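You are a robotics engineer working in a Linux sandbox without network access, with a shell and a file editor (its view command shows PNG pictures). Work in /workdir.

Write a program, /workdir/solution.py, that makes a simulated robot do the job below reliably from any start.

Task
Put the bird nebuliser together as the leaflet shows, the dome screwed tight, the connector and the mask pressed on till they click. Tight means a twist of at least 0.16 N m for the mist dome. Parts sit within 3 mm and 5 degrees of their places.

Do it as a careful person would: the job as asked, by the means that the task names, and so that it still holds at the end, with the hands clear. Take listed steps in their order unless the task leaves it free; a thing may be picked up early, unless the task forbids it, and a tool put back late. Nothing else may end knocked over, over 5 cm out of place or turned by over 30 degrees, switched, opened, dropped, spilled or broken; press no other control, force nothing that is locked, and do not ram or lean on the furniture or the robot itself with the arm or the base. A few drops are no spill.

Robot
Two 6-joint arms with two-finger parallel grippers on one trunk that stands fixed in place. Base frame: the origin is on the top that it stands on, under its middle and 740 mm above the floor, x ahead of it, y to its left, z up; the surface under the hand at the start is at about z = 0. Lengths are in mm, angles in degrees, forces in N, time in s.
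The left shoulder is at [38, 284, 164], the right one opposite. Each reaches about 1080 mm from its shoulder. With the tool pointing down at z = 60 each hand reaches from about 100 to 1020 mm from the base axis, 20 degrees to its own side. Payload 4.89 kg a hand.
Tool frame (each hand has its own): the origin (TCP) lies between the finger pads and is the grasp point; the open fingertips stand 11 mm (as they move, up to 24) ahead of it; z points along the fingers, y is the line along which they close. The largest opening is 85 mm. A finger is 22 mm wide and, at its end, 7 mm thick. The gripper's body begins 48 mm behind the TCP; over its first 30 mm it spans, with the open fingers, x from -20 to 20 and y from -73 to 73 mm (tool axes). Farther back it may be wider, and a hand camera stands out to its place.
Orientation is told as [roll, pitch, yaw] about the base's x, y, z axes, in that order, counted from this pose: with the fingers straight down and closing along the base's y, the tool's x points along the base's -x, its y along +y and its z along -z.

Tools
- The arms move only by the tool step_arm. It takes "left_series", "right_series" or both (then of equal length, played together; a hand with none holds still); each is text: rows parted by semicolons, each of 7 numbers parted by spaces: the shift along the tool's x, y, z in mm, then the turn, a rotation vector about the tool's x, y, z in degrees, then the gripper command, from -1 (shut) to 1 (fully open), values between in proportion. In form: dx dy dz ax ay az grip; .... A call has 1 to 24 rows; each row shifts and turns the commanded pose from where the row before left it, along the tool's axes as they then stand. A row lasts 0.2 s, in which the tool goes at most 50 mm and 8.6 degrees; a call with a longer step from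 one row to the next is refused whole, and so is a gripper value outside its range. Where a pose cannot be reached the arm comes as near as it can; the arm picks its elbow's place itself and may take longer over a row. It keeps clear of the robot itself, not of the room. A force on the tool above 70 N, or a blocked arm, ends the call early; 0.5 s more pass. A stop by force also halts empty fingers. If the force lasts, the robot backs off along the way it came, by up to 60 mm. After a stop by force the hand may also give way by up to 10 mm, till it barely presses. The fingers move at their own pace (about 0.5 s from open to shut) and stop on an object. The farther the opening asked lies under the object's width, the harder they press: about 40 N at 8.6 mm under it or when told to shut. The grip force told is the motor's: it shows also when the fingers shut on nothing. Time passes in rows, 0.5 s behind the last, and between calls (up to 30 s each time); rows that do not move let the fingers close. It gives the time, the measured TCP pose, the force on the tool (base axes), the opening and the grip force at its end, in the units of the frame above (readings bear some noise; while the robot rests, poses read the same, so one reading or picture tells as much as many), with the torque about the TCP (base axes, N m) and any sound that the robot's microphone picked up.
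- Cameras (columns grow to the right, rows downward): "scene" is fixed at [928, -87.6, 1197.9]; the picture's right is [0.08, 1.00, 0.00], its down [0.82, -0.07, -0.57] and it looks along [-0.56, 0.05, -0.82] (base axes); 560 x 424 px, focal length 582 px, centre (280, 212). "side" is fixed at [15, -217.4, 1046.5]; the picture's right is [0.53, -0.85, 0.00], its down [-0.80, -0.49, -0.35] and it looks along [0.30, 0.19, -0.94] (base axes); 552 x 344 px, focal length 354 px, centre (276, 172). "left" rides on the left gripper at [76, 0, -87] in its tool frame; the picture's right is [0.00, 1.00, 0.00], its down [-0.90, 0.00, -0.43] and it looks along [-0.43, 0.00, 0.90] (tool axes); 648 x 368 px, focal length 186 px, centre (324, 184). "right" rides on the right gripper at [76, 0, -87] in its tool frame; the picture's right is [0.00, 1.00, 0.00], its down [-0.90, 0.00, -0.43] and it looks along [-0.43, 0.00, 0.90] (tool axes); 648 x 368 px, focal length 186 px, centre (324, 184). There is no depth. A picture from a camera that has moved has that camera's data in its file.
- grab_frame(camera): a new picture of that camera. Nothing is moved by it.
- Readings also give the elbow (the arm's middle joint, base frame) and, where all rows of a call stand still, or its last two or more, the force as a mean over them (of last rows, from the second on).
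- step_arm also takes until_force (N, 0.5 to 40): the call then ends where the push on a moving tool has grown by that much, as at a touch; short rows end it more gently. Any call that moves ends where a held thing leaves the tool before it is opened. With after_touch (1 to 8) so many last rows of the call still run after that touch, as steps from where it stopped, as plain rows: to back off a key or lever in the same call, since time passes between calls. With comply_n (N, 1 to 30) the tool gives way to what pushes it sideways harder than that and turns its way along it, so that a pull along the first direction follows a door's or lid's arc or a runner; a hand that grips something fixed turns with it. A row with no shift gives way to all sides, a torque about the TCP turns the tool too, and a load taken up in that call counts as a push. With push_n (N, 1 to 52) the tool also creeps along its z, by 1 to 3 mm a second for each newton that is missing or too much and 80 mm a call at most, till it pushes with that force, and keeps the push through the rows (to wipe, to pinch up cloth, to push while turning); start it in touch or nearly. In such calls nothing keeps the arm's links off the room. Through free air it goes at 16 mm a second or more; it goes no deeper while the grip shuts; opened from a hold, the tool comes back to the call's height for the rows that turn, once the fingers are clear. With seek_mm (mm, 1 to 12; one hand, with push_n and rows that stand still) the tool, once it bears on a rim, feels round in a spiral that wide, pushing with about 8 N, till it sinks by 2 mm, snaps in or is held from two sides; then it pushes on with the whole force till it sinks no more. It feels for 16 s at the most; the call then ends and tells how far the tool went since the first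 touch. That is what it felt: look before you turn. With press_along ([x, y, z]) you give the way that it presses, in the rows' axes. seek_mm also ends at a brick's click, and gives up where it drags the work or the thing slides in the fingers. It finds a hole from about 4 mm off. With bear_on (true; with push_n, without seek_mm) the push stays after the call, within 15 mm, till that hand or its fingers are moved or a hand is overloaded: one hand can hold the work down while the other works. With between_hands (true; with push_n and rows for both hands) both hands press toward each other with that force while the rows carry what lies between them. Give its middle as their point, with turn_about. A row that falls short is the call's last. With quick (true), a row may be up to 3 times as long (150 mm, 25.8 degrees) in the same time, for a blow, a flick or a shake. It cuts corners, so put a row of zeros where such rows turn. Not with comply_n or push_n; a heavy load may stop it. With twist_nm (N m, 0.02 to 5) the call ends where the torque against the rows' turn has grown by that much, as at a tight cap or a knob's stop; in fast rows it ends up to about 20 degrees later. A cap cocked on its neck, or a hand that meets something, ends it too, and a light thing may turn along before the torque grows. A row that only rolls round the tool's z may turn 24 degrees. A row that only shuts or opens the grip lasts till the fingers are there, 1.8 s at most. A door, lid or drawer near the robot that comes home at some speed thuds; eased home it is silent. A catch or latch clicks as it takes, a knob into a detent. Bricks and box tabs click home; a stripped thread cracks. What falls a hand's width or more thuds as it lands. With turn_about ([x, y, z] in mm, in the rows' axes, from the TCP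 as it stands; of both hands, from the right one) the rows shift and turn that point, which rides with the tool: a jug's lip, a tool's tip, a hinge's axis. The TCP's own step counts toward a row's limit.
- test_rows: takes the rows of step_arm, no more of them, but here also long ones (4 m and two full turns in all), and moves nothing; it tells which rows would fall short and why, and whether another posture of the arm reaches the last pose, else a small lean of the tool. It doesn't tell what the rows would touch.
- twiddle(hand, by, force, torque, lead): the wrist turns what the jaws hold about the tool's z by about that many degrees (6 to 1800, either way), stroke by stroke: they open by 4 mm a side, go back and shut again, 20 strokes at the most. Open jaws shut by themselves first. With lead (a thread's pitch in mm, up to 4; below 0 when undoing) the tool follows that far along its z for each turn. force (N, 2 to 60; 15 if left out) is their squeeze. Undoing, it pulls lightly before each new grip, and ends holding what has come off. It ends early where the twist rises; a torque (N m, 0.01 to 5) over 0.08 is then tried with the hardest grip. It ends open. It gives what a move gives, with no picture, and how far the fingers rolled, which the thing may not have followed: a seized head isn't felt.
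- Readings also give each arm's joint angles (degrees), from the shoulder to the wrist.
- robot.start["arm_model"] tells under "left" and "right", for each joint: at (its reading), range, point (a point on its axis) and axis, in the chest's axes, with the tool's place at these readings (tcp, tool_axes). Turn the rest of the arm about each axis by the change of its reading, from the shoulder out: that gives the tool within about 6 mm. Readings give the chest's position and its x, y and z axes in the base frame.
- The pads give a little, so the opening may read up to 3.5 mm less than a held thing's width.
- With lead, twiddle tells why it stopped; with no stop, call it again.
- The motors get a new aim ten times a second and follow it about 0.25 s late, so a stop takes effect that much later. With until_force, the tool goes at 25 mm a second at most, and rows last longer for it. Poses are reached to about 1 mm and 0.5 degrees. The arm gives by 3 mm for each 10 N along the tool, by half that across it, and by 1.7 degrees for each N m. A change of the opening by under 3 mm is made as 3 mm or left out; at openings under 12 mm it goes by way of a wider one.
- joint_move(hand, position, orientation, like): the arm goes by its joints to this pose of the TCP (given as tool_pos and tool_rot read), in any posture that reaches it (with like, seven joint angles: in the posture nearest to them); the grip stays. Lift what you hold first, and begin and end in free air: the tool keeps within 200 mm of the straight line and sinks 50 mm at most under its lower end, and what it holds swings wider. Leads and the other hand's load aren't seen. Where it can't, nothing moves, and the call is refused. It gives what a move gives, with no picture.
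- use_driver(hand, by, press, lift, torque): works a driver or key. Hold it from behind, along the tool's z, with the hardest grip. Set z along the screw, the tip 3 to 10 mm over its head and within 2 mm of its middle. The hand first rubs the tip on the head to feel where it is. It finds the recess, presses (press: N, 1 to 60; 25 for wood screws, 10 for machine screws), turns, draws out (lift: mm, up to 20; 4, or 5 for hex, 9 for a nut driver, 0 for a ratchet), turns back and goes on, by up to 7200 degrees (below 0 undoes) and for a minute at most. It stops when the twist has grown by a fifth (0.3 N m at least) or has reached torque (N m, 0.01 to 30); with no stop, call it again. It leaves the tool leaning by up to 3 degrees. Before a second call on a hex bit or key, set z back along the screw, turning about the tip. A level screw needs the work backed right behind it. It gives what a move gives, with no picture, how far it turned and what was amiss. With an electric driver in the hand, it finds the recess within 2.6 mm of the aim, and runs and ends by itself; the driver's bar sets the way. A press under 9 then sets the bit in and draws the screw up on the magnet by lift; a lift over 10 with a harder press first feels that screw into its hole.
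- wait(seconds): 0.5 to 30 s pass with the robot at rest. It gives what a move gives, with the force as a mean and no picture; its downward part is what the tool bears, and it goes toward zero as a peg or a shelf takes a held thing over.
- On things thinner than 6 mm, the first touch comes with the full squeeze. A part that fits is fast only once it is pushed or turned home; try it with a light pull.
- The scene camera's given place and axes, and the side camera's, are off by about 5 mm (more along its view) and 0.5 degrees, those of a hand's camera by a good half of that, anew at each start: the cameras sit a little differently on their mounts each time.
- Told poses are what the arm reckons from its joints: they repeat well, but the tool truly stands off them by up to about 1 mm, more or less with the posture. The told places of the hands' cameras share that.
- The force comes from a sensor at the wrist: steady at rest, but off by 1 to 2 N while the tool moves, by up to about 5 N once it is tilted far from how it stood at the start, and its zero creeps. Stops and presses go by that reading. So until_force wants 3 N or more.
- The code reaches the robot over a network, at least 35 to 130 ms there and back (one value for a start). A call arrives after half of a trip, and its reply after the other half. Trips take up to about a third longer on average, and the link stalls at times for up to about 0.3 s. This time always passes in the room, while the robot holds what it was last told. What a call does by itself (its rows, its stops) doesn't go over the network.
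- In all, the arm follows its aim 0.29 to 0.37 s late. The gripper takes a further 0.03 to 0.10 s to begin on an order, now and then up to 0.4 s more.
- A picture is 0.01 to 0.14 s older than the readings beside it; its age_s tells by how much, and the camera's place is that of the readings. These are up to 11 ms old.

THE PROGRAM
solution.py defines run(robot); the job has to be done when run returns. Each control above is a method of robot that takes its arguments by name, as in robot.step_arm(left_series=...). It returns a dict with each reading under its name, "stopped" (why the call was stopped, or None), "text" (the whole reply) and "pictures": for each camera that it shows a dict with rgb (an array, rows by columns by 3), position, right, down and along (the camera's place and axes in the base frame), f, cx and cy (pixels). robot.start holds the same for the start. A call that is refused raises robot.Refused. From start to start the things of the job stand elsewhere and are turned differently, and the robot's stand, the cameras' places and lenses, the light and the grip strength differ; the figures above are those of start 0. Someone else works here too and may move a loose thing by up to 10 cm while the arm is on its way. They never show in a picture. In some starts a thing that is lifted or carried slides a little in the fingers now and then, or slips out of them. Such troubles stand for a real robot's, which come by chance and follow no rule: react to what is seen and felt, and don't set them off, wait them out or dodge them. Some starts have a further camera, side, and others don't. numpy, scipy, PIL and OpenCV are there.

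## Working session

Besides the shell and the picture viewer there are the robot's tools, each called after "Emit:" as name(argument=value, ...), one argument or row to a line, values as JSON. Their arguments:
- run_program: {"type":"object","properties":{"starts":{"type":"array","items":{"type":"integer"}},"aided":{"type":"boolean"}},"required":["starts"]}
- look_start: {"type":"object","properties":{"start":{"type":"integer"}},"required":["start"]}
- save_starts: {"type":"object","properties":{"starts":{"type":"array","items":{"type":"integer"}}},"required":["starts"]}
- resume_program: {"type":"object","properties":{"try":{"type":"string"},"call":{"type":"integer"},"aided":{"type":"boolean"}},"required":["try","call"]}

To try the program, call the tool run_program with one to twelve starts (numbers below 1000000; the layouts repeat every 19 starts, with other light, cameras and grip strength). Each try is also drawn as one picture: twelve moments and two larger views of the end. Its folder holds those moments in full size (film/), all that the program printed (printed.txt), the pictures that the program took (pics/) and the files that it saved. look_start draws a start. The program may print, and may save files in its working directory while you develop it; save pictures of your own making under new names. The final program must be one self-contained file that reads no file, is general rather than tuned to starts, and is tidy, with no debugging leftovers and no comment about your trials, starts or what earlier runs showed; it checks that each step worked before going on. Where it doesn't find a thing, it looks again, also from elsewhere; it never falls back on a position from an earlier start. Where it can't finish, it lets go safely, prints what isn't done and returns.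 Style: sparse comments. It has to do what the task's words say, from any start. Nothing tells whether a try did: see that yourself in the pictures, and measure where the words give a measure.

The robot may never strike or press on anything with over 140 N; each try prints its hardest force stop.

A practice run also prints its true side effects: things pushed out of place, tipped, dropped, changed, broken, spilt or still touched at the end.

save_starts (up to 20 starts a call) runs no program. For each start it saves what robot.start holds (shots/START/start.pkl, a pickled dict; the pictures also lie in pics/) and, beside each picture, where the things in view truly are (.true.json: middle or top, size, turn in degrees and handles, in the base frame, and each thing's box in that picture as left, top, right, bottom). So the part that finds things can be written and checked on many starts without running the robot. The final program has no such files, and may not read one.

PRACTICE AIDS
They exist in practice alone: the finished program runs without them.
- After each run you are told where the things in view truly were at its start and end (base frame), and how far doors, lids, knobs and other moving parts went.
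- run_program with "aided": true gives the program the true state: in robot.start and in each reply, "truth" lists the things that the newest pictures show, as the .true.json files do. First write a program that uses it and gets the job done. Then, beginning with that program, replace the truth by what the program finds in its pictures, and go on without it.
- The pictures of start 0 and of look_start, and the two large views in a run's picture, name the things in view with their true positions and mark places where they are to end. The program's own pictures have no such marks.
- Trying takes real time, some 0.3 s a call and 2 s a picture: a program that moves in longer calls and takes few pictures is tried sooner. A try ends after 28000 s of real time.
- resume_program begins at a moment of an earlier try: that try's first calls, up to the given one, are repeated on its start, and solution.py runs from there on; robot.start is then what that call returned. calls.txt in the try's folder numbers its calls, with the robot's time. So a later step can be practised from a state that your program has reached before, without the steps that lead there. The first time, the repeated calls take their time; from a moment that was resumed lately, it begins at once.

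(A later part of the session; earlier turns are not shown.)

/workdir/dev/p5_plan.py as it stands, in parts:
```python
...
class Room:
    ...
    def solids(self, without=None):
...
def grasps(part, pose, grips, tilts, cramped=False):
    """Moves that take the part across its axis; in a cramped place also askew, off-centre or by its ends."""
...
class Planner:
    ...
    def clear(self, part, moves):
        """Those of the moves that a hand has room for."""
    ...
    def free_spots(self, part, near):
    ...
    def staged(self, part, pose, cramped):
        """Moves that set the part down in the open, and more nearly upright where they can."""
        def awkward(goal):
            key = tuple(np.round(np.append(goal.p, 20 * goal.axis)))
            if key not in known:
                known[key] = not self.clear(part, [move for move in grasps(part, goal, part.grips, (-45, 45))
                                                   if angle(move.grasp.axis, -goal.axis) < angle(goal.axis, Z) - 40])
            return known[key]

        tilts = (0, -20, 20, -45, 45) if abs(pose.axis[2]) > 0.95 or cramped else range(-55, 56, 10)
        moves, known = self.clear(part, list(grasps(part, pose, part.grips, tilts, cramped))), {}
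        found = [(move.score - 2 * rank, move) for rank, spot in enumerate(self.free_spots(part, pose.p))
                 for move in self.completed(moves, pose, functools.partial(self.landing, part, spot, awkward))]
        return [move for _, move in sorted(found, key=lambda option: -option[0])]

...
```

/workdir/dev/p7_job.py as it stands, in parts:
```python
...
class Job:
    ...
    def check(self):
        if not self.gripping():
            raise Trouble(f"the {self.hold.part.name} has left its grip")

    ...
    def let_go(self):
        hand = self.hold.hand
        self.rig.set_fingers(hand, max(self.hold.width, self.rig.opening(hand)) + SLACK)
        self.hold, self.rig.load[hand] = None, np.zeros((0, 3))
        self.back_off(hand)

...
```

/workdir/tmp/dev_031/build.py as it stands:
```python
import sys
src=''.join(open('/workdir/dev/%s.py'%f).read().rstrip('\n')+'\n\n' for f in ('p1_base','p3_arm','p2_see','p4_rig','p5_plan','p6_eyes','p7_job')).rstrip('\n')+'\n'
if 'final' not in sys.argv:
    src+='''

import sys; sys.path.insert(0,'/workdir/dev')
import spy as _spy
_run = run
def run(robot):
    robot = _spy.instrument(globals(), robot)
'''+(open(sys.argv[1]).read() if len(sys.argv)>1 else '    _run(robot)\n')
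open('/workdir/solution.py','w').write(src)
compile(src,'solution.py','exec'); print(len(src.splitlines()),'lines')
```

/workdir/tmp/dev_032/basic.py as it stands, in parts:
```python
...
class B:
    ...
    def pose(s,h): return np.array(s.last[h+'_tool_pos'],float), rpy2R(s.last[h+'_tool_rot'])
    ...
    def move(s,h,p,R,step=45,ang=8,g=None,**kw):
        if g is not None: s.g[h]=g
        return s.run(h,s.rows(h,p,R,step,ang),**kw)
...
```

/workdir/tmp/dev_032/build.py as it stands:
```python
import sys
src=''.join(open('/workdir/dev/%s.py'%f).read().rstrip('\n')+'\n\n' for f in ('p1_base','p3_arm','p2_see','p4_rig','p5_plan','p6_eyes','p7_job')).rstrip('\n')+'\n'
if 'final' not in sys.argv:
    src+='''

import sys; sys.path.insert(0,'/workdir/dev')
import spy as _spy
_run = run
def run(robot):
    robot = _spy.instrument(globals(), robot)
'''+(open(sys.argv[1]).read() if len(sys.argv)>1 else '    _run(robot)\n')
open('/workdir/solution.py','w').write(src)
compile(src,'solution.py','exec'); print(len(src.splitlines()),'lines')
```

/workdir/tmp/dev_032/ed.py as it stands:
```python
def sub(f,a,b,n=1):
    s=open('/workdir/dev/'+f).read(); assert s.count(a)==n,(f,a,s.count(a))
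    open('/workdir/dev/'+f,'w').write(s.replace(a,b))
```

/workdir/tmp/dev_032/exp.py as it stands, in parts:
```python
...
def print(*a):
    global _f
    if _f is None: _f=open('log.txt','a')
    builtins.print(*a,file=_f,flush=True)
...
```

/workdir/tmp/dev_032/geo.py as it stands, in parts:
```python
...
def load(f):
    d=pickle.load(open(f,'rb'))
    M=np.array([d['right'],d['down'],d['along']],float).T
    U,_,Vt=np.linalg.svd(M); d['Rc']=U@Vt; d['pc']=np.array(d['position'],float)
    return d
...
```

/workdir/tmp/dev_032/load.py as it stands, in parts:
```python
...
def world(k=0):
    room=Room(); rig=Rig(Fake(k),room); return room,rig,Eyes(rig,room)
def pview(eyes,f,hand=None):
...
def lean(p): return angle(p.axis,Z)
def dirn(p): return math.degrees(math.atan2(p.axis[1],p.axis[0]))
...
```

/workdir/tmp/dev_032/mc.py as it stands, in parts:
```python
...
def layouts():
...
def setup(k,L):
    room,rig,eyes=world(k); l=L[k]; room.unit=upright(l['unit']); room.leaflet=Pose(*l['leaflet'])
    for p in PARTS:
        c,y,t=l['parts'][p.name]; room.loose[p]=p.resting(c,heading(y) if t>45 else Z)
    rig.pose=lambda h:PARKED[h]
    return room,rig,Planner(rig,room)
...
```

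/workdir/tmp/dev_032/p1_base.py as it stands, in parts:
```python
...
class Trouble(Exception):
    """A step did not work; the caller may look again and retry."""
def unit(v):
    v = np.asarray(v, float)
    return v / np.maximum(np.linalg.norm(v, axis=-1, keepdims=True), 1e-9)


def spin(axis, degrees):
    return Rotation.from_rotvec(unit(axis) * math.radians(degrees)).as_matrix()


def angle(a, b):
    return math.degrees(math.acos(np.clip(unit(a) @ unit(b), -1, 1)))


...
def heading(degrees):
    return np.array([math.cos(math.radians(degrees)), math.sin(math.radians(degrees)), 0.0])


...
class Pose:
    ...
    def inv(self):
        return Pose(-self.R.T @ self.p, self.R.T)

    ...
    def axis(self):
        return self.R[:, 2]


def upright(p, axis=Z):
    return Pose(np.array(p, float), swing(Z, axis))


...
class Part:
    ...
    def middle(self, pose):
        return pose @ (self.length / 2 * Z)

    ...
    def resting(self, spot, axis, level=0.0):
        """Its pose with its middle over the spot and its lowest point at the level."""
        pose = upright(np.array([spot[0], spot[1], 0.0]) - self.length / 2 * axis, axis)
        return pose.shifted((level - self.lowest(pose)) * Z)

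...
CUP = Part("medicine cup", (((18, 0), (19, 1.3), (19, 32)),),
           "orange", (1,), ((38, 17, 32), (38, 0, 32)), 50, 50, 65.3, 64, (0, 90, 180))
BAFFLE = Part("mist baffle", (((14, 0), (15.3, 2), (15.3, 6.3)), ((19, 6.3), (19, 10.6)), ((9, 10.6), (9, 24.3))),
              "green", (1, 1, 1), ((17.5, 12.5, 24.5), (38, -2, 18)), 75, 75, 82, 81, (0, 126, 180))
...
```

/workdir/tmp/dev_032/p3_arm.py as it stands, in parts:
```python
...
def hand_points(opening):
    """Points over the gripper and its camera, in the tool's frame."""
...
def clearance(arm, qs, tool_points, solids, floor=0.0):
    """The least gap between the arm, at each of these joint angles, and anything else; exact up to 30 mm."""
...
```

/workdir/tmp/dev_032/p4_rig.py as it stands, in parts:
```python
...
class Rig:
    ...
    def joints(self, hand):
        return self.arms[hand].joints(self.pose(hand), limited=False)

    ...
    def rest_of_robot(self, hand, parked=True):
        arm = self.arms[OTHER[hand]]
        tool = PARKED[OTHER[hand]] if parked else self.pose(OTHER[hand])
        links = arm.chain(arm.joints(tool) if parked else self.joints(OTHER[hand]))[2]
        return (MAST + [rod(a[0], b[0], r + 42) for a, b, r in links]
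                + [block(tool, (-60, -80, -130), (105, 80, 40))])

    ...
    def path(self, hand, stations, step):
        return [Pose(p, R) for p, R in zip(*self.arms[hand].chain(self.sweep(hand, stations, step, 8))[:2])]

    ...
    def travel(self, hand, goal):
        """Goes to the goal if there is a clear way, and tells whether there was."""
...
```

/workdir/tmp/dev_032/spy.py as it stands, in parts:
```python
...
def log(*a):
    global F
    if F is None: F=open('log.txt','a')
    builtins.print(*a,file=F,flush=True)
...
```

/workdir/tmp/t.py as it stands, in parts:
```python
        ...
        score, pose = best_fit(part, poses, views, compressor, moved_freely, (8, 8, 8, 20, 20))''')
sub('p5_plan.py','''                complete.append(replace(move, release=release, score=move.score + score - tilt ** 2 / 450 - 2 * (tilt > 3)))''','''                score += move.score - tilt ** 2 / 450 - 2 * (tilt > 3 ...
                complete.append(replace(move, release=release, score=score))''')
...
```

```bash
cd /workdir; awk '/The medicine cup is in place/{f=1} f' runs/035_start111/log.txt | sed 's/{.head pan.*//' | cut -c1-200 | awk '{print} /baffle is in place/{exit}' | head -90
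```

```text
>>> The medicine cup is in place. [170s]
#87 t236 step l  [133.9, 26.0, 119.7] [-0.1, -22.5, -29.9] F [0.6, -0.2, 0.4] w 85.1 0.0  
#88 t237 wait r {'seconds': 0.5} [399.9, -520.3, 380.0] [0.1, 0.2, 0.1] F [-0.04, 0.07, 0.27] w 85.1 0.1  
#89 pic v020 left
#91 t241 step l  [237.9, 84.1, 116.5] [-0.2, 40.1, 29.8] F [0.4, -1.0, 1.2] w 85.1 0.0  
#92 t242 wait r {'seconds': 0.5} [399.9, -520.3, 380.0] [0.1, 0.2, 0.1] F [-0.03, 0.02, 0.31] w 85.1 0.0  
#93 pic v021 left
    identify baffle 0.97 [134.82  24.76  14.46] lean 126.0 dir -81 (0.3s)
    identify k mask 0.58 [ 156.36 -429.7    29.5 ] lean 0.0 dir 0 (0.8s)
    reach_for NONE (0.3s)
#94 t246 step l  [237.8, 84.1, 116.6] [-0.2, 40.0, 29.8] F [0.47, -0.73, 0.93] w 0.0 35.5  
#96 t252 step l  [147.6, 68.7, 110.4] [-3.6, -4.7, -149.6] F [1.2, -0.6, -0.2] w 0.0 35.7  
#97 t253 step l  [134.7, 65.4, 90.1] [-0.1, -0.3, 179.8] F [0.2, -0.7, 0.0] w 0.0 35.7  
#99 t256 step l {'until_force': 6} [135.0, 65.3, 35.2] [0.0, -0.3, 179.9] F [0.8, 0.3, 0.2] w 0.0 35.3  
#100 t259 step l {'until_force': 7} [134.6, 17.9, 35.3] [0.0, -0.3, 179.9] F [-0.1, -0.6, -0.2] w 0.0 35.9 UF 
#101 t261 step l  [134.5, 17.9, 90.4] [0.0, -0.3, 179.9] F [0.6, -0.3, -0.7] w 0.0 35.7  
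#102 t262 step l  [134.5, 17.9, 90.3] [0.0, -0.3, 179.9] F [0.4, -0.3, -0.61] w 85.1 0.0  
#104 t264 step l  [137.5, -21.5, 120.3] [0.2, -21.9, -149.7] F [0.6, -0.4, -0.5] w 85.1 0.1  
#105 t265 wait r {'seconds': 0.5} [399.9, -520.1, 379.9] [0.1, 0.2, 0.1] F [0.01, 0.02, 0.36] w 85.1 0.1  
#106 pic v022 left
#108 t269 step l  [161.8, -68.2, 105.7] [0.0, 10.0, -59.9] F [0.0, 0.3, 0.1] w 85.1 0.0  
#109 t270 wait r {'seconds': 0.5} [399.9, -520.1, 379.9] [0.1, 0.2, 0.1] F [-0.05, 0.03, 0.34] w 85.1 0.0  
#110 pic v023 left
    identify baffle 0.82 [148.83 -15.97  14.46] lean 126.0 dir -126 (1.2s)
    identify k mask 0.51 [ 182.46 -442.97   29.5 ] lean 0.0 dir 0 (0.6s)
    reach_for NONE (0.3s)
#111 t274 step l  [161.8, -68.2, 105.7] [0.0, 10.0, -60.0] F [0.14, 0.17, -0.04] w 0.0 37.9  
#113 t278 step l  [140.5, 24.3, 90.2] [0.0, 0.1, -179.9] F [0.4, -0.6, -0.2] w 0.0 38.0  
#115 t281 step l {'until_force': 6} [140.4, 23.8, 35.2] [-0.1, 0.0, -179.8] F [0.6, -0.2, -0.1] w 0.0 38.2  
#116 t286 step l {'until_force': 7} [140.4, -93.7, 35.7] [-0.1, 0.1, -179.8] F [-0.3, 1.2, 2.9] w 0.0 38.0  
#117 t288 step l {'until_force': 7} [140.6, -100.9, 35.5] [0.0, 0.1, -179.8] F [0.2, -0.5, 0.1] w 0.0 38.3 UF 
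#118 t289 step l  [140.4, -100.2, 90.7] [0.0, 0.1, -179.8] F [0.0, -0.2, -0.5] w 0.0 38.4  
#120 t295 step l  [395.2, 490.7, 403.6] [-0.1, 0.2, -0.2] F [0.1, -0.7, 0.0] w 0.0 37.5  
#121 t296 step l  [400.3, 519.3, 379.7] [0.0, -0.2, 0.1] F [0.3, -0.7, 0.1] w 0.0 38.1  
#123 t299 step r  [146.8, -144.1, 120.5] [0.0, -22.0, 90.1] F [-2.2, -0.6, 1.5] w 85.1 0.1  
#124 t300 wait r {'seconds': 0.5} [147.3, -144.1, 120.9] [0.2, -22.0, 89.9] F [-2.0, -0.39, 1.09] w 85.1 0.0  
#125 pic v024 right
#127 t304 step r  [148.0, -140.0, 120.8] [0.0, -21.8, 0.1] F [0.5, -0.9, -1.0] w 85.1 0.0  
#128 t305 wait r {'seconds': 0.5} [147.9, -140.1, 120.7] [0.0, -21.8, 0.1] F [0.44, -1.03, -1.08] w 85.1 0.0  
#129 pic v025 right
    identify baffle 0.95 [ 155.26 -134.24   14.46] lean 126.0 dir -5 (0.3s)
    identify k mask 0.44 [ 279.11 -514.79   29.5 ] lean 0.0 dir 0 (0.6s)
#131 t313 step r  [142.8, -133.0, 87.0] [0.0, 5.0, 174.8] F [-0.2, -0.6, 0.2] w 54.4 0.0  
    reach_for right seats False w 38 score -17.2 grasp [ 146.45 -133.44   31.86] [ 0.09 -0.01 -1.  ] release [ 148.85 -140.     31.86] [-0.09  0.   -1.  ] (7.1s)
#133 t314 wait r {'seconds': 0.5} [142.9, -133.0, 86.9] [-0.1, 5.0, 174.7] F [-0.11, -0.48, -0.11] w 54.4 0.2  
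#134 pic v026 right
    follow baffle 0.92 shift [ 0.38 -0.44  0.  ] [ 155.63 -134.69   14.46] lean 126.0 dir -6
#135 t315 step r  [143.0, -133.0, 77.0] [0.5, 5.1, 174.3] F [0.3, -0.3, 0.1] w 54.4 0.0  
#136 t318 step r {'until_force': 6} [147.2, -133.9, 31.9] [0.5, 5.1, 174.3] F [-0.5, 0.1, -0.1] w 54.4 0.1  
#137 t319 wait r {'seconds': 0.5} [147.2, -133.8, 32.2] [0.4, 5.1, 174.3] F [-0.22, -0.2, 0.03] w 54.4 0.1  
#138 pic v027 right
    follow baffle 0.81 shift [ 0.06 -0.06  0.  ] [ 155.7  -134.75   14.46] lean 126.0 dir -6
#139 t321 step r  [147.2, -133.8, 32.2] [0.4, 5.1, 174.3] F [-0.21, -0.33, 0.13] w 38.1 46.3  
#140 t322 step r {'until_force': 20} [147.4, -133.6, 44.0] [0.4, 5.1, 174.3] F [0.4, -0.2, -0.1] w 38.1 46.0  
#141 t324 step r  [148.0, -133.8, 87.3] [0.5, 5.1, 174.3] F [-0.3, -0.6, -0.5] w 38.1 46.6  
#143 t329 step r  [149.2, -140.1, 66.8] [0.1, 5.4, -0.1] F [-0.2, 0.1, 0.1] w 37.7 46.3  
#145 t332 step r {'until_force': 5} [149.4, -140.2, 30.9] [0.1, 4.9, 0.1] F [-0.9, 0.1, 1.7] w 37.7 45.4 UF 
#146 t333 step r  [149.3, -140.2, 30.8] [0.1, 4.9, 0.1] F [-0.95, 0.23, 0.68] w 54.0 0.1  
#147 t334 step r  [153.7, -140.2, 86.2] [0.1, 4.9, 0.1] F [-0.5, 0.1, 0.1] w 54.0 0.0  
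#148 t336 step r  [153.7, -140.2, 86.1] [0.1, 4.9, 0.1] F [-0.39, 0.24, 0.29] w 85.1 0.1  
#150 t337 step r  [138.0, -139.4, 119.4] [0.5, -21.7, -0.1] F [1.0, -1.1, -0.8] w 85.1 0.2  
#151 t338 wait r {'seconds': 0.5} [138.0, -139.4, 119.1] [0.4, -21.6, 0.0] F [0.81, -1.04, -0.7] w 85.1 0.1  
#152 pic v028 right
#154 t342 step r  [142.2, -137.6, 118.6] [0.1, -22.0, -90.0] F [1.6, 0.6, -1.0] w 85.1 0.2  
#155 t343 wait r {'seconds': 0.5} [142.1, -137.7, 118.6] [0.1, -22.0, -89.9] F [1.51, 0.51, -1.08] w 85.1 0.0  
#156 pic v029 right
    identify baffle 0.92 [ 124.14 -121.21   14.46] lean 126.0 dir -101 (0.4s)
    identify k mask 0.43 [447.08 403.98  29.5 ] lean 0.0 dir 0 (0.6s)
#158 t352 step r  [126.5, -107.8, 86.6] [0.0, 5.1, 79.4] F [-0.2, -0.1, 0.5] w 54.0 0.2  
    reach_for right seats False w 38 score -15.2 grasp [ 125.78 -112.52   31.86] [-0.02 -0.09 -1.  ] release [ 148.85 -140.     31.86] [-0.09  0.   -1.  ] (6.9s)
#160 t353 wait r {'seconds': 0.5} [126.5, -107.9, 86.7] [0.0, 5.0, 79.3] F [-0.14, -0.02, 0.48] w 54.0 0.0  
#161 pic v030 right
    follow baffle 0.91 shift [0.   0.36 0.  ] [ 124.14 -120.85   14.46] lean 126.0 dir -101
#162 t354 step r  [126.6, -108.9, 77.2] [0.5, 5.1, 78.9] F [0.0, 0.1, -0.1] w 54.0 0.0  
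#163 t356 step r {'until_force': 6} [125.4, -112.6, 32.3] [0.1, 5.1, 78.8] F [-0.1, -0.1, -0.1] w 54.0 0.0  
#164 t357 wait r {'seconds': 0.5} [125.3, -112.6, 32.4] [0.1, 5.1, 78.8] F [0.16, -0.11, -0.34] w 54.0 0.1  
#165 pic v031 right
    follow baffle 0.87 shift [-0.34 -0.53  0.  ] [ 123.8  -121.38   14.46] lean 126.0 dir -102
#166 t359 step r  [125.7, -112.4, 32.5] [0.1, 5.1, 78.8] F [-0.46, -0.15, 1.98] w 37.7 46.3  
#167 t361 step r {'until_force': 20} [125.7, -112.7, 44.6] [0.1, 5.2, 78.8] F [-0.1, -0.2, -0.2] w 37.7 46.8  
#168 t362 step r  [125.5, -112.5, 87.7] [0.1, 5.2, 78.8] F [-0.1, -0.3, -0.2] w 37.7 46.6  
#170 t365 step r  [149.0, -139.8, 66.6] [0.1, 5.1, -0.1] F [-1.1, 0.0, 0.4] w 37.7 46.5  
#172 t368 step r {'until_force': 5} [149.1, -139.9, 32.3] [0.1, 5.1, 0.0] F [-0.2, -0.1, 1.1] w 37.7 46.3 UF 
#173 t369 step r  [149.1, -139.9, 32.3] [0.1, 5.1, -0.1] F [-0.53, 0.07, 0.71] w 54.0 0.1  
#174 t370 step r  [153.5, -139.7, 87.1] [0.1, 5.0, -0.1] F [-0.3, 0.2, 0.0] w 54.0 0.0  
#175 t371 step r  [153.4, -139.6, 87.1] [0.1, 5.0, -0.1] F [-0.53, 0.19, 0.0] w 85.1 0.1  
#177 t373 step r  [136.8, -139.1, 120.9] [0.3, -22.0, -0.1] F [0.5, -1.2, -1.2] w 85.1 0.0  
#178 t374 wait r {'seconds': 0.5} [136.8, -139.1, 120.7] [0.2, -21.9, -0.1] F [0.48, -1.1, -0.91] w 85.1 0.1  
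#179 pic v032 right
#181 t378 step r  [140.4, -137.4, 120.4] [0.0, -22.2, -89.9] F [1.5, 0.4, -1.0] w 85.1 0.1  
```

```bash
cd /workdir; grep -E "reach_for|identify baffle|>>>" runs/035_start111/log.txt | cut -c1-220 | sed -n 1,40p
cat > tmp/loop.py <<'E'
exec(open('/workdir/dev/load.py').read())
room,rig,eyes=world(16)
v=pview(eyes,'runs/035_start111/v030.pkl'); pl=Planner(rig,room); part=BAFFLE; pose=room.loose[part]
print(part.middle(pose),lean(pose),dirn(pose),'spots',pl.free_spots(part,pose.p))
ms=list(grasps(part,pose,part.grips,range(-55,56,10))); print(len(ms))
for m in ms: print('  cand w',m.width,'ang',round(angle(m.grasp.axis,-pose.axis)),'tilt',round(angle(m.grasp.axis,-Z)),m.grasp.axis,'score %.1f'%m.score)
for m in pl.clear(part,ms): print('  clear',m.hand,'w',m.width,'ang',round(angle(m.grasp.axis,-pose.axis)),'tilt',round(angle(m.grasp.axis,-Z)),'score %.1f'%m.score)
for m in pl.staged(part,pose,False):
    p=m.release@m.grasp.inv()@pose; print(m.hand,m.width,'tilt %.0f/%.0f'%(angle(m.grasp.axis,-Z),angle(m.release.axis,-Z)),part.middle(p),'lean %.0f dir %.0f'%(lean(p),dirn(p)),'%.1f'%m.score)
E
python3 tmp/loop.py
```

```text
    identify baffle 0.76 [135.87  23.96  14.46] lean 126.0 dir -83 (0.2s)
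>>> The medicine cup is in place. [170s]
    identify baffle 0.97 [134.82  24.76  14.46] lean 126.0 dir -81 (0.3s)
    reach_for NONE (0.3s)
    identify baffle 0.82 [148.83 -15.97  14.46] lean 126.0 dir -126 (1.2s)
    reach_for NONE (0.3s)
    identify baffle 0.95 [ 155.26 -134.24   14.46] lean 126.0 dir -5 (0.3s)
    reach_for right seats False w 38 score -17.2 grasp [ 146.45 -133.44   31.86] [ 0.09 -0.01 -1.  ] release [ 148.85 -140.     31.86] [-0.09  0.   -1.  ] (7.1s)
    identify baffle 0.92 [ 124.14 -121.21   14.46] lean 126.0 dir -101 (0.4s)
    reach_for right seats False w 38 score -15.2 grasp [ 125.78 -112.52   31.86] [-0.02 -0.09 -1.  ] release [ 148.85 -140.     31.86] [-0.09  0.   -1.  ] (6.9s)
    identify baffle 0.96 [ 140.44 -139.89   14.46] lean 126.0 dir -180 (0.2s)
    reach_for right seats False w 38 score -6.3 grasp [ 133.32 -139.91   27.37] [ 0.71  0.   -0.71] release [ 467.02 -372.15   23.85] [-0.41  0.72 -0.56] (6.8s)
    identify baffle 0.93 [ 458.8  -359.51   12.15] lean 0.0 dir 0 (0.3s)
    reach_for right seats True w 17.5 score 18.7 grasp [ 458.8  -359.51   36.72] [ 0.  0. -1.] release [227.93   9.45 111.85] [ 0.  0. -1.] (3.2s)
>>> The mist baffle is in place. [363s]
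    reach_for right seats True w 57 score 6.8 grasp [ 263.86 -192.43   35.  ] [ 0.24 -0.73 -0.64] release [224.33   5.16  88.3 ] [ 0.41  0.49 -0.77] (5.2s)
>>> The mist dome is in place. [523s]
    reach_for left seats True w 30 score 7.4 grasp [264.14 391.06  26.97] [-0.74 -0.19 -0.64] release [220.18  18.7  152.01] [ 0.41 -0.49 -0.77] (3.1s)
>>> The ribbed connector is in place. [591s]
    reach_for right seats True w 57.5 score 23.6 grasp [ 316.63 -313.71   61.63] [ 0.  0. -1.] release [227.93   9.45 213.45] [ 0.  0. -1.] (3.7s)
>>> The beak mask is in place. [642s]
[ 124.14 -121.21   14.46] 126.0 -100.69672694244797 spots [array([ 140., -140.,   30.]), array([ 460., -360.,   30.]), array([260., 240.,  30.]), array([400., 360.,  30.])]
24
  cand w 38 ang 179 tilt 55 [-0.15 -0.8  -0.57] score -6.7
  cand w 38 ang 171 tilt 45 [-0.13 -0.69 -0.71] score -8.0
  cand w 38 ang 161 tilt 35 [-0.11 -0.56 -0.82] score -11.0
  cand w 38 ang 151 tilt 25 [-0.08 -0.42 -0.91] score -14.4
  cand w 38 ang 141 tilt 15 [-0.05 -0.25 -0.97] score -16.8
  cand w 38 ang 131 tilt 5 [-0.02 -0.09 -1.  ] score -11.8
  cand w 38 ang 121 tilt 5 [ 0.02  0.09 -1.  ] score -7.1
  cand w 38 ang 111 tilt 15 [ 0.05  0.25 -0.97] score -2.3
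  cand w 38 ang 101 tilt 25 [ 0.08  0.42 -0.91] score -1.4
  cand w 38 ang 91 tilt 35 [ 0.11  0.56 -0.82] score -2.7
  cand w 38 ang 81 tilt 45 [ 0.13  0.69 -0.71] score -4.5
  cand w 38 ang 71 tilt 55 [ 0.15  0.8  -0.57] score -6.7
  cand w 38 ang 71 tilt 55 [ 0.15  0.8  -0.57] score -6.7
  cand w 38 ang 81 tilt 45 [ 0.13  0.69 -0.71] score -4.5
  cand w 38 ang 91 tilt 35 [ 0.11  0.56 -0.82] score -2.7
  cand w 38 ang 101 tilt 25 [ 0.08  0.42 -0.91] score -1.4
  cand w 38 ang 111 tilt 15 [ 0.05  0.25 -0.97] score -0.5
  cand w 38 ang 121 tilt 5 [ 0.02  0.09 -1.  ] score -0.1
  cand w 38 ang 131 tilt 5 [-0.02 -0.09 -1.  ] score -0.1
  cand w 38 ang 141 tilt 15 [-0.05 -0.25 -0.97] score -0.5
  cand w 38 ang 151 tilt 25 [-0.08 -0.42 -0.91] score -1.4
  cand w 38 ang 161 tilt 35 [-0.11 -0.56 -0.82] score -2.7
  cand w 38 ang 171 tilt 45 [-0.13 -0.69 -0.71] score -4.5
  cand w 38 ang 179 tilt 55 [-0.15 -0.8  -0.57] score -6.7
  clear left w 38 ang 151 tilt 25 score -4.8
  clear left w 38 ang 141 tilt 15 score -4.3
  clear left w 38 ang 131 tilt 5 score 1.3
  clear left w 38 ang 141 tilt 15 score 10.2
  clear left w 38 ang 151 tilt 25 score 6.4
  clear right w 38 ang 151 tilt 25 score -4.6
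  clear right w 38 ang 141 tilt 15 score -4.6
  clear right w 38 ang 131 tilt 5 score 0.4
  clear right w 38 ang 121 tilt 5 score 4.9
  clear right w 38 ang 121 tilt 5 score 13.9
  clear right w 38 ang 131 tilt 5 score 14.3
  clear right w 38 ang 141 tilt 15 score 14.0
  clear right w 38 ang 151 tilt 25 score 10.8
right 38 tilt 5/5 [ 140.   -140.     14.46] lean 126 dir 180 -15.2
right 38 tilt 5/5 [ 140.   -140.     14.46] lean 126 dir 180 -15.9
right 38 tilt 5/5 [ 460.   -360.     14.46] lean 126 dir 150 -14.2
right 38 tilt 15/15 [ 140.   -140.     14.46] lean 126 dir 180 -16.5
right 38 tilt 5/5 [ 460.   -360.     14.46] lean 126 dir 150 -14.8
right 38 tilt 15/15 [ 460.   -360.     14.46] lean 126 dir 150 -15.3
right 38 tilt 25/25 [ 140.   -140.     14.46] lean 126 dir 180 -21.0
right 38 tilt 25/25 [ 460.   -360.     14.46] lean 126 dir 150 -19.7
right 38 tilt 5/5 [ 140.   -140.     14.46] lean 126 dir 30 -24.2
left 38 tilt 15/15 [260.   240.    14.46] lean 126 dir -120 -20.9
right 38 tilt 5/5 [ 460.   -360.     14.46] lean 126 dir -30 -23.7
right 38 tilt 15/15 [400.   360.    14.46] lean 126 dir 30 -20.0
left 38 tilt 15/15 [400.   360.    14.46] lean 126 dir -120 -20.0
right 38 tilt 5/5 [400.   360.    14.46] lean 126 dir -0 -23.1
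right 38 tilt 5/5 [ 140.   -140.     14.46] lean 126 dir -0 -29.4
left 38 tilt 25/25 [260.   240.    14.46] lean 126 dir -120 -26.1
right 38 tilt 5/5 [ 460.   -360.     14.46] lean 126 dir -30 -28.4
left 38 tilt 25/25 [400.   360.    14.46] lean 126 dir -120 -25.2
left 38 tilt 5/5 [260.   240.    14.46] lean 126 dir 60 -29.0
left 38 tilt 5/5 [400.   360.    14.46] lean 126 dir -0 -27.6
right 38 tilt 15/15 [ 140.   -140.     14.46] lean 126 dir -0 -36.3
right 38 tilt 15/15 [ 460.   -360.     14.46] lean 126 dir -30 -34.7
right 38 tilt 25/25 [ 460.   -360.     14.46] lean 126 dir -60 -37.2
right 38 tilt 25/25 [ 140.   -140.     14.46] lean 126 dir -0 -39.5
left 38 tilt 15/39 [ 140.   -140.     12.15] lean 180 dir -84 -39.8
left 38 tilt 15/15 [260.   240.    14.46] lean 126 dir 60 -36.0
right 38 tilt 25/29 [260.   240.    12.15] lean 180 dir 143 -36.3
right 38 tilt 15/39 [260.   240.    12.15] lean 180 dir 159 -36.4
left 38 tilt 15/15 [400.   360.    14.46] lean 126 dir 30 -34.6
left 38 tilt 25/29 [ 140.   -140.     12.15] lean 180 dir 91 -41.0
right 38 tilt 5/5 [400.   360.    14.46] lean 126 dir -0 -35.9
left 38 tilt 25/25 [260.   240.    14.46] lean 126 dir -120 -38.9
left 38 tilt 25/25 [400.   360.    14.46] lean 126 dir 60 -37.7
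```

```bash
cd /workdir; cat > tmp/loop2.py <<'E'
exec(open('/workdir/dev/mc.py').read().split("if __name__")[0])
L=layouts(); room,rig,pl=setup(18,L); part=BAFFLE
room.loose.pop(CUP); room.fitted[CUP]=upright(room.unit.p+50*Z)
room.loose[part]=part.resting([369,-132],spin(heading(121+90),126)@Z)
for it in range(3):
    pose=room.loose[part]; print('AT',part.middle(pose),lean(pose),dirn(pose),'spots',[s[:2] for s in pl.free_spots(part,pose.p)])
    ms=list(grasps(part,pose,part.grips,range(-55,56,10)))
    print('  clear',[(m.hand[0],round(angle(m.grasp.axis,-pose.axis)),round(m.score)) for m in pl.clear(part,ms)])
    st=pl.staged(part,pose,False)
    for m in st[:5]:
        p=m.release@m.grasp.inv()@pose; print('  ',m.hand,m.width,'tilt %.0f/%.0f'%(angle(m.grasp.axis,-Z),angle(m.release.axis,-Z)),part.middle(p),'lean %.0f dir %.0f'%(lean(p),dirn(p)),'%.1f'%m.score)
    m=st[0]; p=m.release@m.grasp.inv()@pose; l=min(part.rests,key=lambda r:abs(r-lean(p)))
    room.loose[part]=part.resting(part.middle(p),spin(np.cross(Z,p.axis)+1e-6*X,l)@Z)
print({p.name:p.middle(q) for p,q in room.loose.items()},room.unit.p)
E
python3 tmp/loop2.py
```

```text
AT [ 369.   -132.     14.46] 126.0 121.0 spots [array([ 260., -220.]), array([ 400., -200.]), array([160., 120.]), array([240., 180.])]
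  clear [('l', 141, -7), ('l', 131, -1), ('l', 121, 3), ('l', 111, -2), ('l', 121, 12), ('l', 131, 13), ('l', 141, 12), ('l', 151, 11), ('l', 161, 9), ('l', 171, 6), ('r', 171, 1), ('r', 161, -1), ('r', 151, -4), ('r', 141, -6), ('r', 131, 0), ('r', 121, 3), ('r', 111, -2), ('r', 121, 10), ('r', 131, 12), ('r', 141, 11), ('r', 151, 10), ('r', 161, 8), ('r', 171, 6), ('r', 179, 3)]
   left 38 tilt 5/5 [ 400.   -200.     14.46] lean 126 dir 120 -15.4
   right 38 tilt 5/5 [ 260.   -220.     14.46] lean 126 dir 150 -17.9
   left 38 tilt 5/5 [ 400.   -200.     14.46] lean 126 dir 120 -16.0
   right 38 tilt 5/5 [ 400.   -200.     14.46] lean 126 dir 150 -17.3
   right 38 tilt 5/5 [ 260.   -220.     14.46] lean 126 dir 150 -19.5
AT [ 400.   -200.     14.46] 126.0 120.00003541077709 spots [array([ 260., -220.]), array([ 400., -200.]), array([160., 120.]), array([240., 180.])]
  clear [('l', 141, -7), ('l', 131, -2), ('l', 121, 3), ('l', 111, 8), ('l', 101, 9), ('l', 91, 8), ('l', 101, 10), ('l', 111, 13), ('l', 121, 13), ('l', 131, 13), ('l', 141, 12), ('l', 151, 10), ('r', 171, 1), ('r', 161, -1), ('r', 151, -4), ('r', 141, -6), ('r', 131, -1), ('r', 121, 4), ('r', 111, 9), ('r', 101, 9), ('r', 91, 7), ('r', 81, -1), ('r', 101, 7), ('r', 111, 11), ('r', 121, 12), ('r', 131, 12), ('r', 141, 11), ('r', 151, 10), ('r', 161, 9), ('r', 171, 6), ('r', 179, -6)]
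   left 38 tilt 5/5 [ 400.   -200.     14.46] lean 126 dir 120 -15.3
   right 38 tilt 5/5 [ 260.   -220.     14.46] lean 126 dir 150 -17.8
   left 38 tilt 5/5 [ 400.   -200.     14.46] lean 126 dir 120 -15.9
   right 38 tilt 45/56 [ 260.   -220.     33.97] lean 25 dir -30 -18.2
   right 38 tilt 5/5 [ 260.   -220.     14.46] lean 126 dir 150 -18.2
AT [ 400.   -200.     14.46] 126.0 120.00003541077709 spots [array([ 260., -220.]), array([ 400., -200.]), array([160., 120.]), array([240., 180.])]
  clear [('l', 141, -7), ('l', 131, -2), ('l', 121, 3), ('l', 111, 8), ('l', 101, 9), ('l', 91, 8), ('l', 101, 10), ('l', 111, 13), ('l', 121, 13), ('l', 131, 13), ('l', 141, 12), ('l', 151, 10), ('r', 171, 1), ('r', 161, -1), ('r', 151, -4), ('r', 141, -6), ('r', 131, -1), ('r', 121, 4), ('r', 111, 9), ('r', 101, 9), ('r', 91, 7), ('r', 81, -1), ('r', 101, 7), ('r', 111, 11), ('r', 121, 12), ('r', 131, 12), ('r', 141, 11), ('r', 151, 10), ('r', 161, 9), ('r', 171, 6), ('r', 179, -6)]
   left 38 tilt 5/5 [ 400.   -200.     14.46] lean 126 dir 120 -15.3
   right 38 tilt 5/5 [ 260.   -220.     14.46] lean 126 dir 150 -17.8
   left 38 tilt 5/5 [ 400.   -200.     14.46] lean 126 dir 120 -15.9
   right 38 tilt 45/56 [ 260.   -220.     33.97] lean 25 dir -30 -18.2
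   right 38 tilt 5/5 [ 260.   -220.     14.46] lean 126 dir 150 -18.2
{'mist baffle': array([ 400.  , -200.  ,   14.46]), 'mist dome': array([167. , -50. ,  29.4]), 'ribbed connector': array([421. , 269. ,  14.9]), 'beak mask': array([ 369. , -339. ,   29.5])} [328. -40.   0.]
```

```bash
cd /workdir; python3 - <<'E'
import sys,re; sys.path.insert(0,'dev')
from ed import sub
sub('p5_plan.py','''            return known[key]

''','''            return known[key]

        def raises(move):
            return angle((move.release @ move.grasp.inv() @ pose).axis, Z) < angle(pose.axis, Z) - 25

''')
sub('p5_plan.py','''        found = [(move.score - 2 * rank, move) for rank, spot in enumerate(self.free_spots(part, pose.p))
''','''        found = [(move.score + 20 * raises(move) - 2 * rank, move)
                 for rank, spot in enumerate(self.free_spots(part, pose.p))
''')
E
cat > tmp/wedge.py <<'E'
    rng=np.random.default_rng(int(robot.start['pictures']['left']['rgb'].sum()%1000)); done=set(); plain=Job.insert
    def insert(self,release):
        part=self.hold.part; hand=self.hold.hand
        if part in done or part is CUP: return plain(self,release)
        done.add(part); u=self.room.unit.p
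        for _ in range(200):
            s=rng.choice([-1,1]); spot=u+[s*(59+part.radius+3),rng.uniform(-10,70),0]
            lean=rng.choice([-1,1])*rng.uniform(60,110)
            goal=part.resting(spot,spin(X,lean)@Z,rng.uniform(15,50))
            tool=Pose(goal.p,goal.R@spin(Z,rng.uniform(0,360)))@self.hold.pose.inv()
            if tool.axis[2]>0.1 or self.rig.arms[hand].joints(tool) is None: continue
            if clearance(self.rig.arms[hand],self.rig.arms[hand].joints(tool),hand_points(min(85,self.hold.width+16)),self.rig.rest_of_robot(hand)+self.room.solids(part))[0]<5: continue
            if self.rig.travel(hand,tool): break
        else: return plain(self,release)
        self.check(); _spy.log('!!! wedge',part.name,part.middle(goal)); self.let_go(); raise Trouble('dropped on purpose')
    Job.insert=insert
    _run(robot)
E
python3 dev/build.py tmp/wedge.py; (for s in 3 4; do OMP_NUM_THREADS=1 timeout 550 python3 dev/mc.py drop $s > tmp/mcdrop$s.txt 2>&1 & done; wait); cat tmp/mcdrop[34].txt | wc -l; grep -h -E "NO GRIP|LOOP|NOWAY" tmp/mcdrop[34].txt
```

```text
1758 lines
190
0 ffle [237.  -8.  14.] lean 126 dir 65 gap 15 NO GRIP
9 ffle [197.   6.  14.] lean 126 dir -135 gap 3 NO GRIP
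18 ffle [ 369. -132.   14.] lean 126 dir 121 gap 20 lS w38 s16 t5/5 v98 4.2s | rS w38 s16 t45/56 v119 6.5s NOWAY | rD w18 s16 t0/0 v34 0.6s
10 ffle [436. -17.  12.] lean 180 dir 90 gap 31 lS w38 s16 t0/54 v144 2.4s | lS w38 s16 t45/56 v119 4.8s NOWAY | lD w18 s16 t0/0 v34 0.7s
14 ffle [439.  85.  14.] lean 126 dir 175 gap 37 rS w38 s16 t5/5 v88 2.3s | lS w38 s16 t45/56 v119 5.2s NOWAY | rD w18 s16 t0/0 v34 0.7s
15  cup [414. 118.  16.] lean 0 dir 0 gap 9 NO GRIP
```

Emit:
run_program(
  starts=[112,113,114,115,116,117,118,119],
  aided=true,
)

```text
start 112: the program ran to its end; ended at 670 s after 530 calls; force stops 0; side effects: none; picture: runs/036_start112/film.png
truly, at the start (base frame, mm): medicine cup middle [91.0, 189.0, 16.0], turned -76.0 degrees; mist baffle middle [85.0, 48.0, 13.0], turned -57.0 degrees; mist dome middle [166.0, -158.0, 29.0], turned 26.0 degrees; ribbed connector middle [169.0, 232.0, 15.0], turned 63.0 degrees; beak mask middle [308.0, -91.0, 30.0], turned -61.0 degrees; leaflet middle [471.0, 61.0, 133.0], turned -90.0 degrees; leaflet middle [848.0, 10.0, 133.0], turned 90.0 degrees
truly, at the end (base frame, mm): medicine cup middle [228.0, 10.0, 66.0], turned 167.0 degrees; mist baffle middle [341.0, -99.0, 13.0], turned 32.0 degrees; mist dome middle [166.0, -158.0, 29.0], turned 26.0 degrees; ribbed connector middle [169.0, 232.0, 15.0], turned 63.0 degrees; beak mask middle [307.0, -91.0, 30.0], turned -62.0 degrees
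Trying again: the left camera does not make out the compressor.
The medicine cup is in place.
Trying again: dropped on purpose.
Trying again: the mist baffle is not where it was.
Trying again: the mist baffle is not where it was.
Trying again: the mist baffle is not where it was.
Trying again: the mist baffle is not where it was.
Trying again: the mist baffle is not where it was.
Stopped: the mist baffle is not where it was.
Not fitted: mist baffle, mist dome, ribbed connector, beak mask

start 113: the program ran to its end; ended at 840 s after 570 calls; force stops 0; side effects: none; picture: runs/036_start113/film.png
truly, at the start (base frame, mm): medicine cup middle [227.0, 122.0, 16.0], turned 32.0 degrees; mist baffle middle [440.0, -41.0, 13.0], turned 124.0 degrees; mist dome middle [167.0, -50.0, 29.0], turned -155.0 degrees; ribbed connector middle [421.0, 270.0, 15.0], turned -81.0 degrees; beak mask middle [369.0, -339.0, 30.0], turned -109.0 degrees; leaflet middle [619.0, 8.0, 133.0], turned -97.0 degrees
truly, at the end (base frame, mm): medicine cup middle [328.0, -40.0, 66.0], turned 34.0 degrees; mist baffle middle [328.0, -40.0, 88.0], turned 168.0 degrees; mist dome middle [328.0, -40.0, 91.0], turned 168.0 degrees; ribbed connector middle [328.0, -40.0, 140.0], turned -164.0 degrees; beak mask middle [328.0, -40.0, 181.0], turned 130.0 degrees
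The medicine cup is in place.
Trying again: the mist baffle is not where it was.
Trying again: dropped on purpose.
The mist baffle is in place.
Trying again: dropped on purpose.
The mist dome is in place.
Trying again: dropped on purpose.
The ribbed connector is in place.
Trying again: dropped on purpose.
The beak mask is in place.

start 114: the program ran to its end; ended at 921 s after 623 calls; force stops 0; side effects: none; picture: runs/036_start114/film.png
truly, at the start (base frame, mm): medicine cup middle [428.0, 89.0, 16.0], turned 155.0 degrees; mist baffle middle [244.0, -172.0, 13.0], turned 22.0 degrees; mist dome middle [127.0, -14.0, 29.0], turned 129.0 degrees; ribbed connector middle [307.0, 281.0, 15.0], turned 25.0 degrees; beak mask middle [410.0, -330.0, 30.0], turned -117.0 degrees; leaflet middle [582.0, -63.0, 133.0], turned -91.0 degrees
truly, at the end (base frame, mm): medicine cup middle [328.0, -40.0, 66.0], turned 107.0 degrees; mist baffle middle [329.0, -40.0, 88.0], turned -10.0 degrees; mist dome middle [328.0, -40.0, 91.0], turned 131.0 degrees; ribbed connector middle [328.0, -40.0, 140.0], turned 149.0 degrees; beak mask middle [328.0, -40.0, 181.0], turned -145.0 degrees
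The medicine cup is in place.
Trying again: dropped on purpose.
Trying again: the mist baffle is not where it was.
Trying again: the mist baffle is not where it was.
The mist baffle is in place.
Trying again: dropped on purpose.
The mist dome is in place.
Trying again: dropped on purpose.
The ribbed connector is in place.
Trying again: dropped on purpose.
The beak mask is in place.

start 115: the program ran to its end; ended at 777 s after 542 calls; force stops 0; side effects: none; picture: runs/036_start115/film.png
truly, at the start (base frame, mm): medicine cup middle [324.0, 234.0, 16.0], turned -136.0 degrees; mist baffle middle [230.0, -64.0, 13.0], turned 15.0 degrees; mist dome middle [384.0, -37.0, 29.0], turned 74.0 degrees; ribbed connector middle [194.0, 265.0, 15.0], turned -16.0 degrees; beak mask middle [263.0, -156.0, 30.0], turned 125.0 degrees; leaflet middle [541.0, 139.0, 133.0], turned -92.0 degrees
truly, at the end (base frame, mm): medicine cup middle [328.0, 59.0, 66.0], turned -177.0 degrees; mist baffle middle [328.0, 59.0, 88.0], turned -125.0 degrees; mist dome middle [328.0, 60.0, 91.0], turned 106.0 degrees; ribbed connector middle [328.0, 60.0, 140.0], turned 12.0 degrees; beak mask middle [329.0, 60.0, 181.0], turned -147.0 degrees
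The medicine cup is in place.
Trying again: the mist baffle is not where it was.
Trying again: dropped on purpose.
The mist baffle is in place.
Trying again: dropped on purpose.
The mist dome is in place.
Trying again: dropped on purpose.
The ribbed connector is in place.
Trying again: dropped on purpose.
The beak mask is in place.

start 116: the program ran to its end; ended at 1045 s after 672 calls; force stops 0; side effects: none; picture: runs/036_start116/film.png
truly, at the start (base frame, mm): medicine cup middle [381.0, 181.0, 16.0], turned -77.0 degrees; mist baffle middle [357.0, -265.0, 13.0], turned 141.0 degrees; mist dome middle [289.0, -146.0, 29.0], turned -132.0 degrees; ribbed connector middle [408.0, 338.0, 15.0], turned -108.0 degrees; beak mask middle [411.0, -114.0, 30.0], turned 99.0 degrees; leaflet middle [573.0, -124.0, 133.0], turned -90.0 degrees
truly, at the end (base frame, mm): medicine cup middle [328.0, -40.0, 66.0], turned -112.0 degrees; mist baffle middle [328.0, -40.0, 88.0], turned 48.0 degrees; mist dome middle [328.0, -40.0, 91.0], turned 71.0 degrees; ribbed connector middle [328.0, -40.0, 140.0], turned -166.0 degrees; beak mask middle [328.0, -40.0, 181.0], turned 0.0 degrees
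The medicine cup is in place.
Trying again: dropped on purpose.
Trying again: the mist baffle is not where it was.
The mist baffle is in place.
Trying again: dropped on purpose.
The mist dome is in place.
Trying again: dropped on purpose.
The ribbed connector is in place.
Trying again: dropped on purpose.
The beak mask is in place.

start 117: the program ran to its end; ended at 2343 s after 1662 calls; force stops 0; side effects: none; picture: runs/036_start117/film.png
truly, at the start (base frame, mm): medicine cup middle [338.0, 280.0, 16.0], turned 89.0 degrees; mist baffle middle [294.0, -146.0, 13.0], turned 107.0 degrees; mist dome middle [136.0, -177.0, 29.0], turned 0.0 degrees; ribbed connector middle [261.0, 308.0, 15.0], turned -6.0 degrees; beak mask middle [147.0, -263.0, 30.0], turned 76.0 degrees; leaflet middle [507.0, -44.0, 133.0], turned -76.0 degrees
truly, at the end (base frame, mm): medicine cup middle [278.0, 60.0, 66.0], turned 44.0 degrees; mist baffle middle [277.0, 59.0, 88.0], turned 124.0 degrees; mist dome middle [363.0, 59.0, 64.0], turned -127.0 degrees; ribbed connector middle [261.0, 308.0, 15.0], turned -6.0 degrees; beak mask middle [147.0, -263.0, 30.0], turned 76.0 degrees
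The medicine cup is in place.
The mist baffle is in place.
Trying again: dropped on purpose.
Trying again: the mist dome is not to be seen.
Trying again: the mist dome is not to be seen.
Trying again: the mist dome is not to be seen.
Trying again: the mist dome is not to be seen.
Trying again: the mist dome is not to be seen.
Stopped: the mist dome is not to be seen.
Not fitted: mist dome, ribbed connector, beak mask

start 118: the program ran to its end; ended at 837 s after 549 calls; force stops 0; side effects: none; picture: runs/036_start118/film.png
truly, at the start (base frame, mm): medicine cup middle [310.0, 183.0, 16.0], turned -20.0 degrees; mist baffle middle [392.0, -67.0, 13.0], turned -26.0 degrees; mist dome middle [352.0, -227.0, 29.0], turned 54.0 degrees; ribbed connector middle [235.0, -1.0, 15.0], turned 52.0 degrees; beak mask middle [180.0, -109.0, 30.0], turned 59.0 degrees; leaflet middle [608.0, -50.0, 133.0], turned -70.0 degrees
truly, at the end (base frame, mm): medicine cup middle [328.0, 11.0, 66.0], turned -19.0 degrees; mist baffle middle [328.0, 10.0, 88.0], turned 125.0 degrees; mist dome middle [328.0, 10.0, 91.0], turned -55.0 degrees; ribbed connector middle [328.0, 10.0, 140.0], turned 103.0 degrees; beak mask middle [328.0, 10.0, 181.0], turned 86.0 degrees
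The medicine cup is in place.
Trying again: dropped on purpose.
The mist baffle is in place.
Trying again: the right hand fell short.
The mist dome is in place.
Trying again: dropped on purpose.
The ribbed connector is in place.
Trying again: dropped on purpose.
The beak mask is in place.

start 119: the program ran to its end; ended at 979 s after 700 calls; force stops 0; side effects: none; picture: runs/036_start119/film.png
truly, at the start (base frame, mm): medicine cup middle [397.0, 253.0, 16.0], turned 137.0 degrees; mist baffle middle [250.0, -187.0, 13.0], turned 76.0 degrees; mist dome middle [426.0, -227.0, 29.0], turned -179.0 degrees; ribbed connector middle [298.0, 266.0, 15.0], turned -132.0 degrees; beak mask middle [300.0, -23.0, 30.0], turned 98.0 degrees; leaflet middle [610.0, 123.0, 133.0], turned -97.0 degrees
truly, at the end (base frame, mm): medicine cup middle [328.0, 60.0, 66.0], turned 107.0 degrees; mist baffle middle [328.0, 61.0, 88.0], turned 105.0 degrees; mist dome middle [328.0, 60.0, 91.0], turned -54.0 degrees; ribbed connector middle [328.0, 60.0, 140.0], turned 168.0 degrees; beak mask middle [328.0, 60.0, 181.0], turned -135.0 degrees
The medicine cup is in place.
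Trying again: the mist baffle is not where it was.
Trying again: dropped on purpose.
The mist baffle is in place.
Trying again: dropped on purpose.
The mist dome is in place.
Trying again: dropped on purpose.
The ribbed connector is in place.
Trying again: dropped on purpose.
The beak mask is in place.
```

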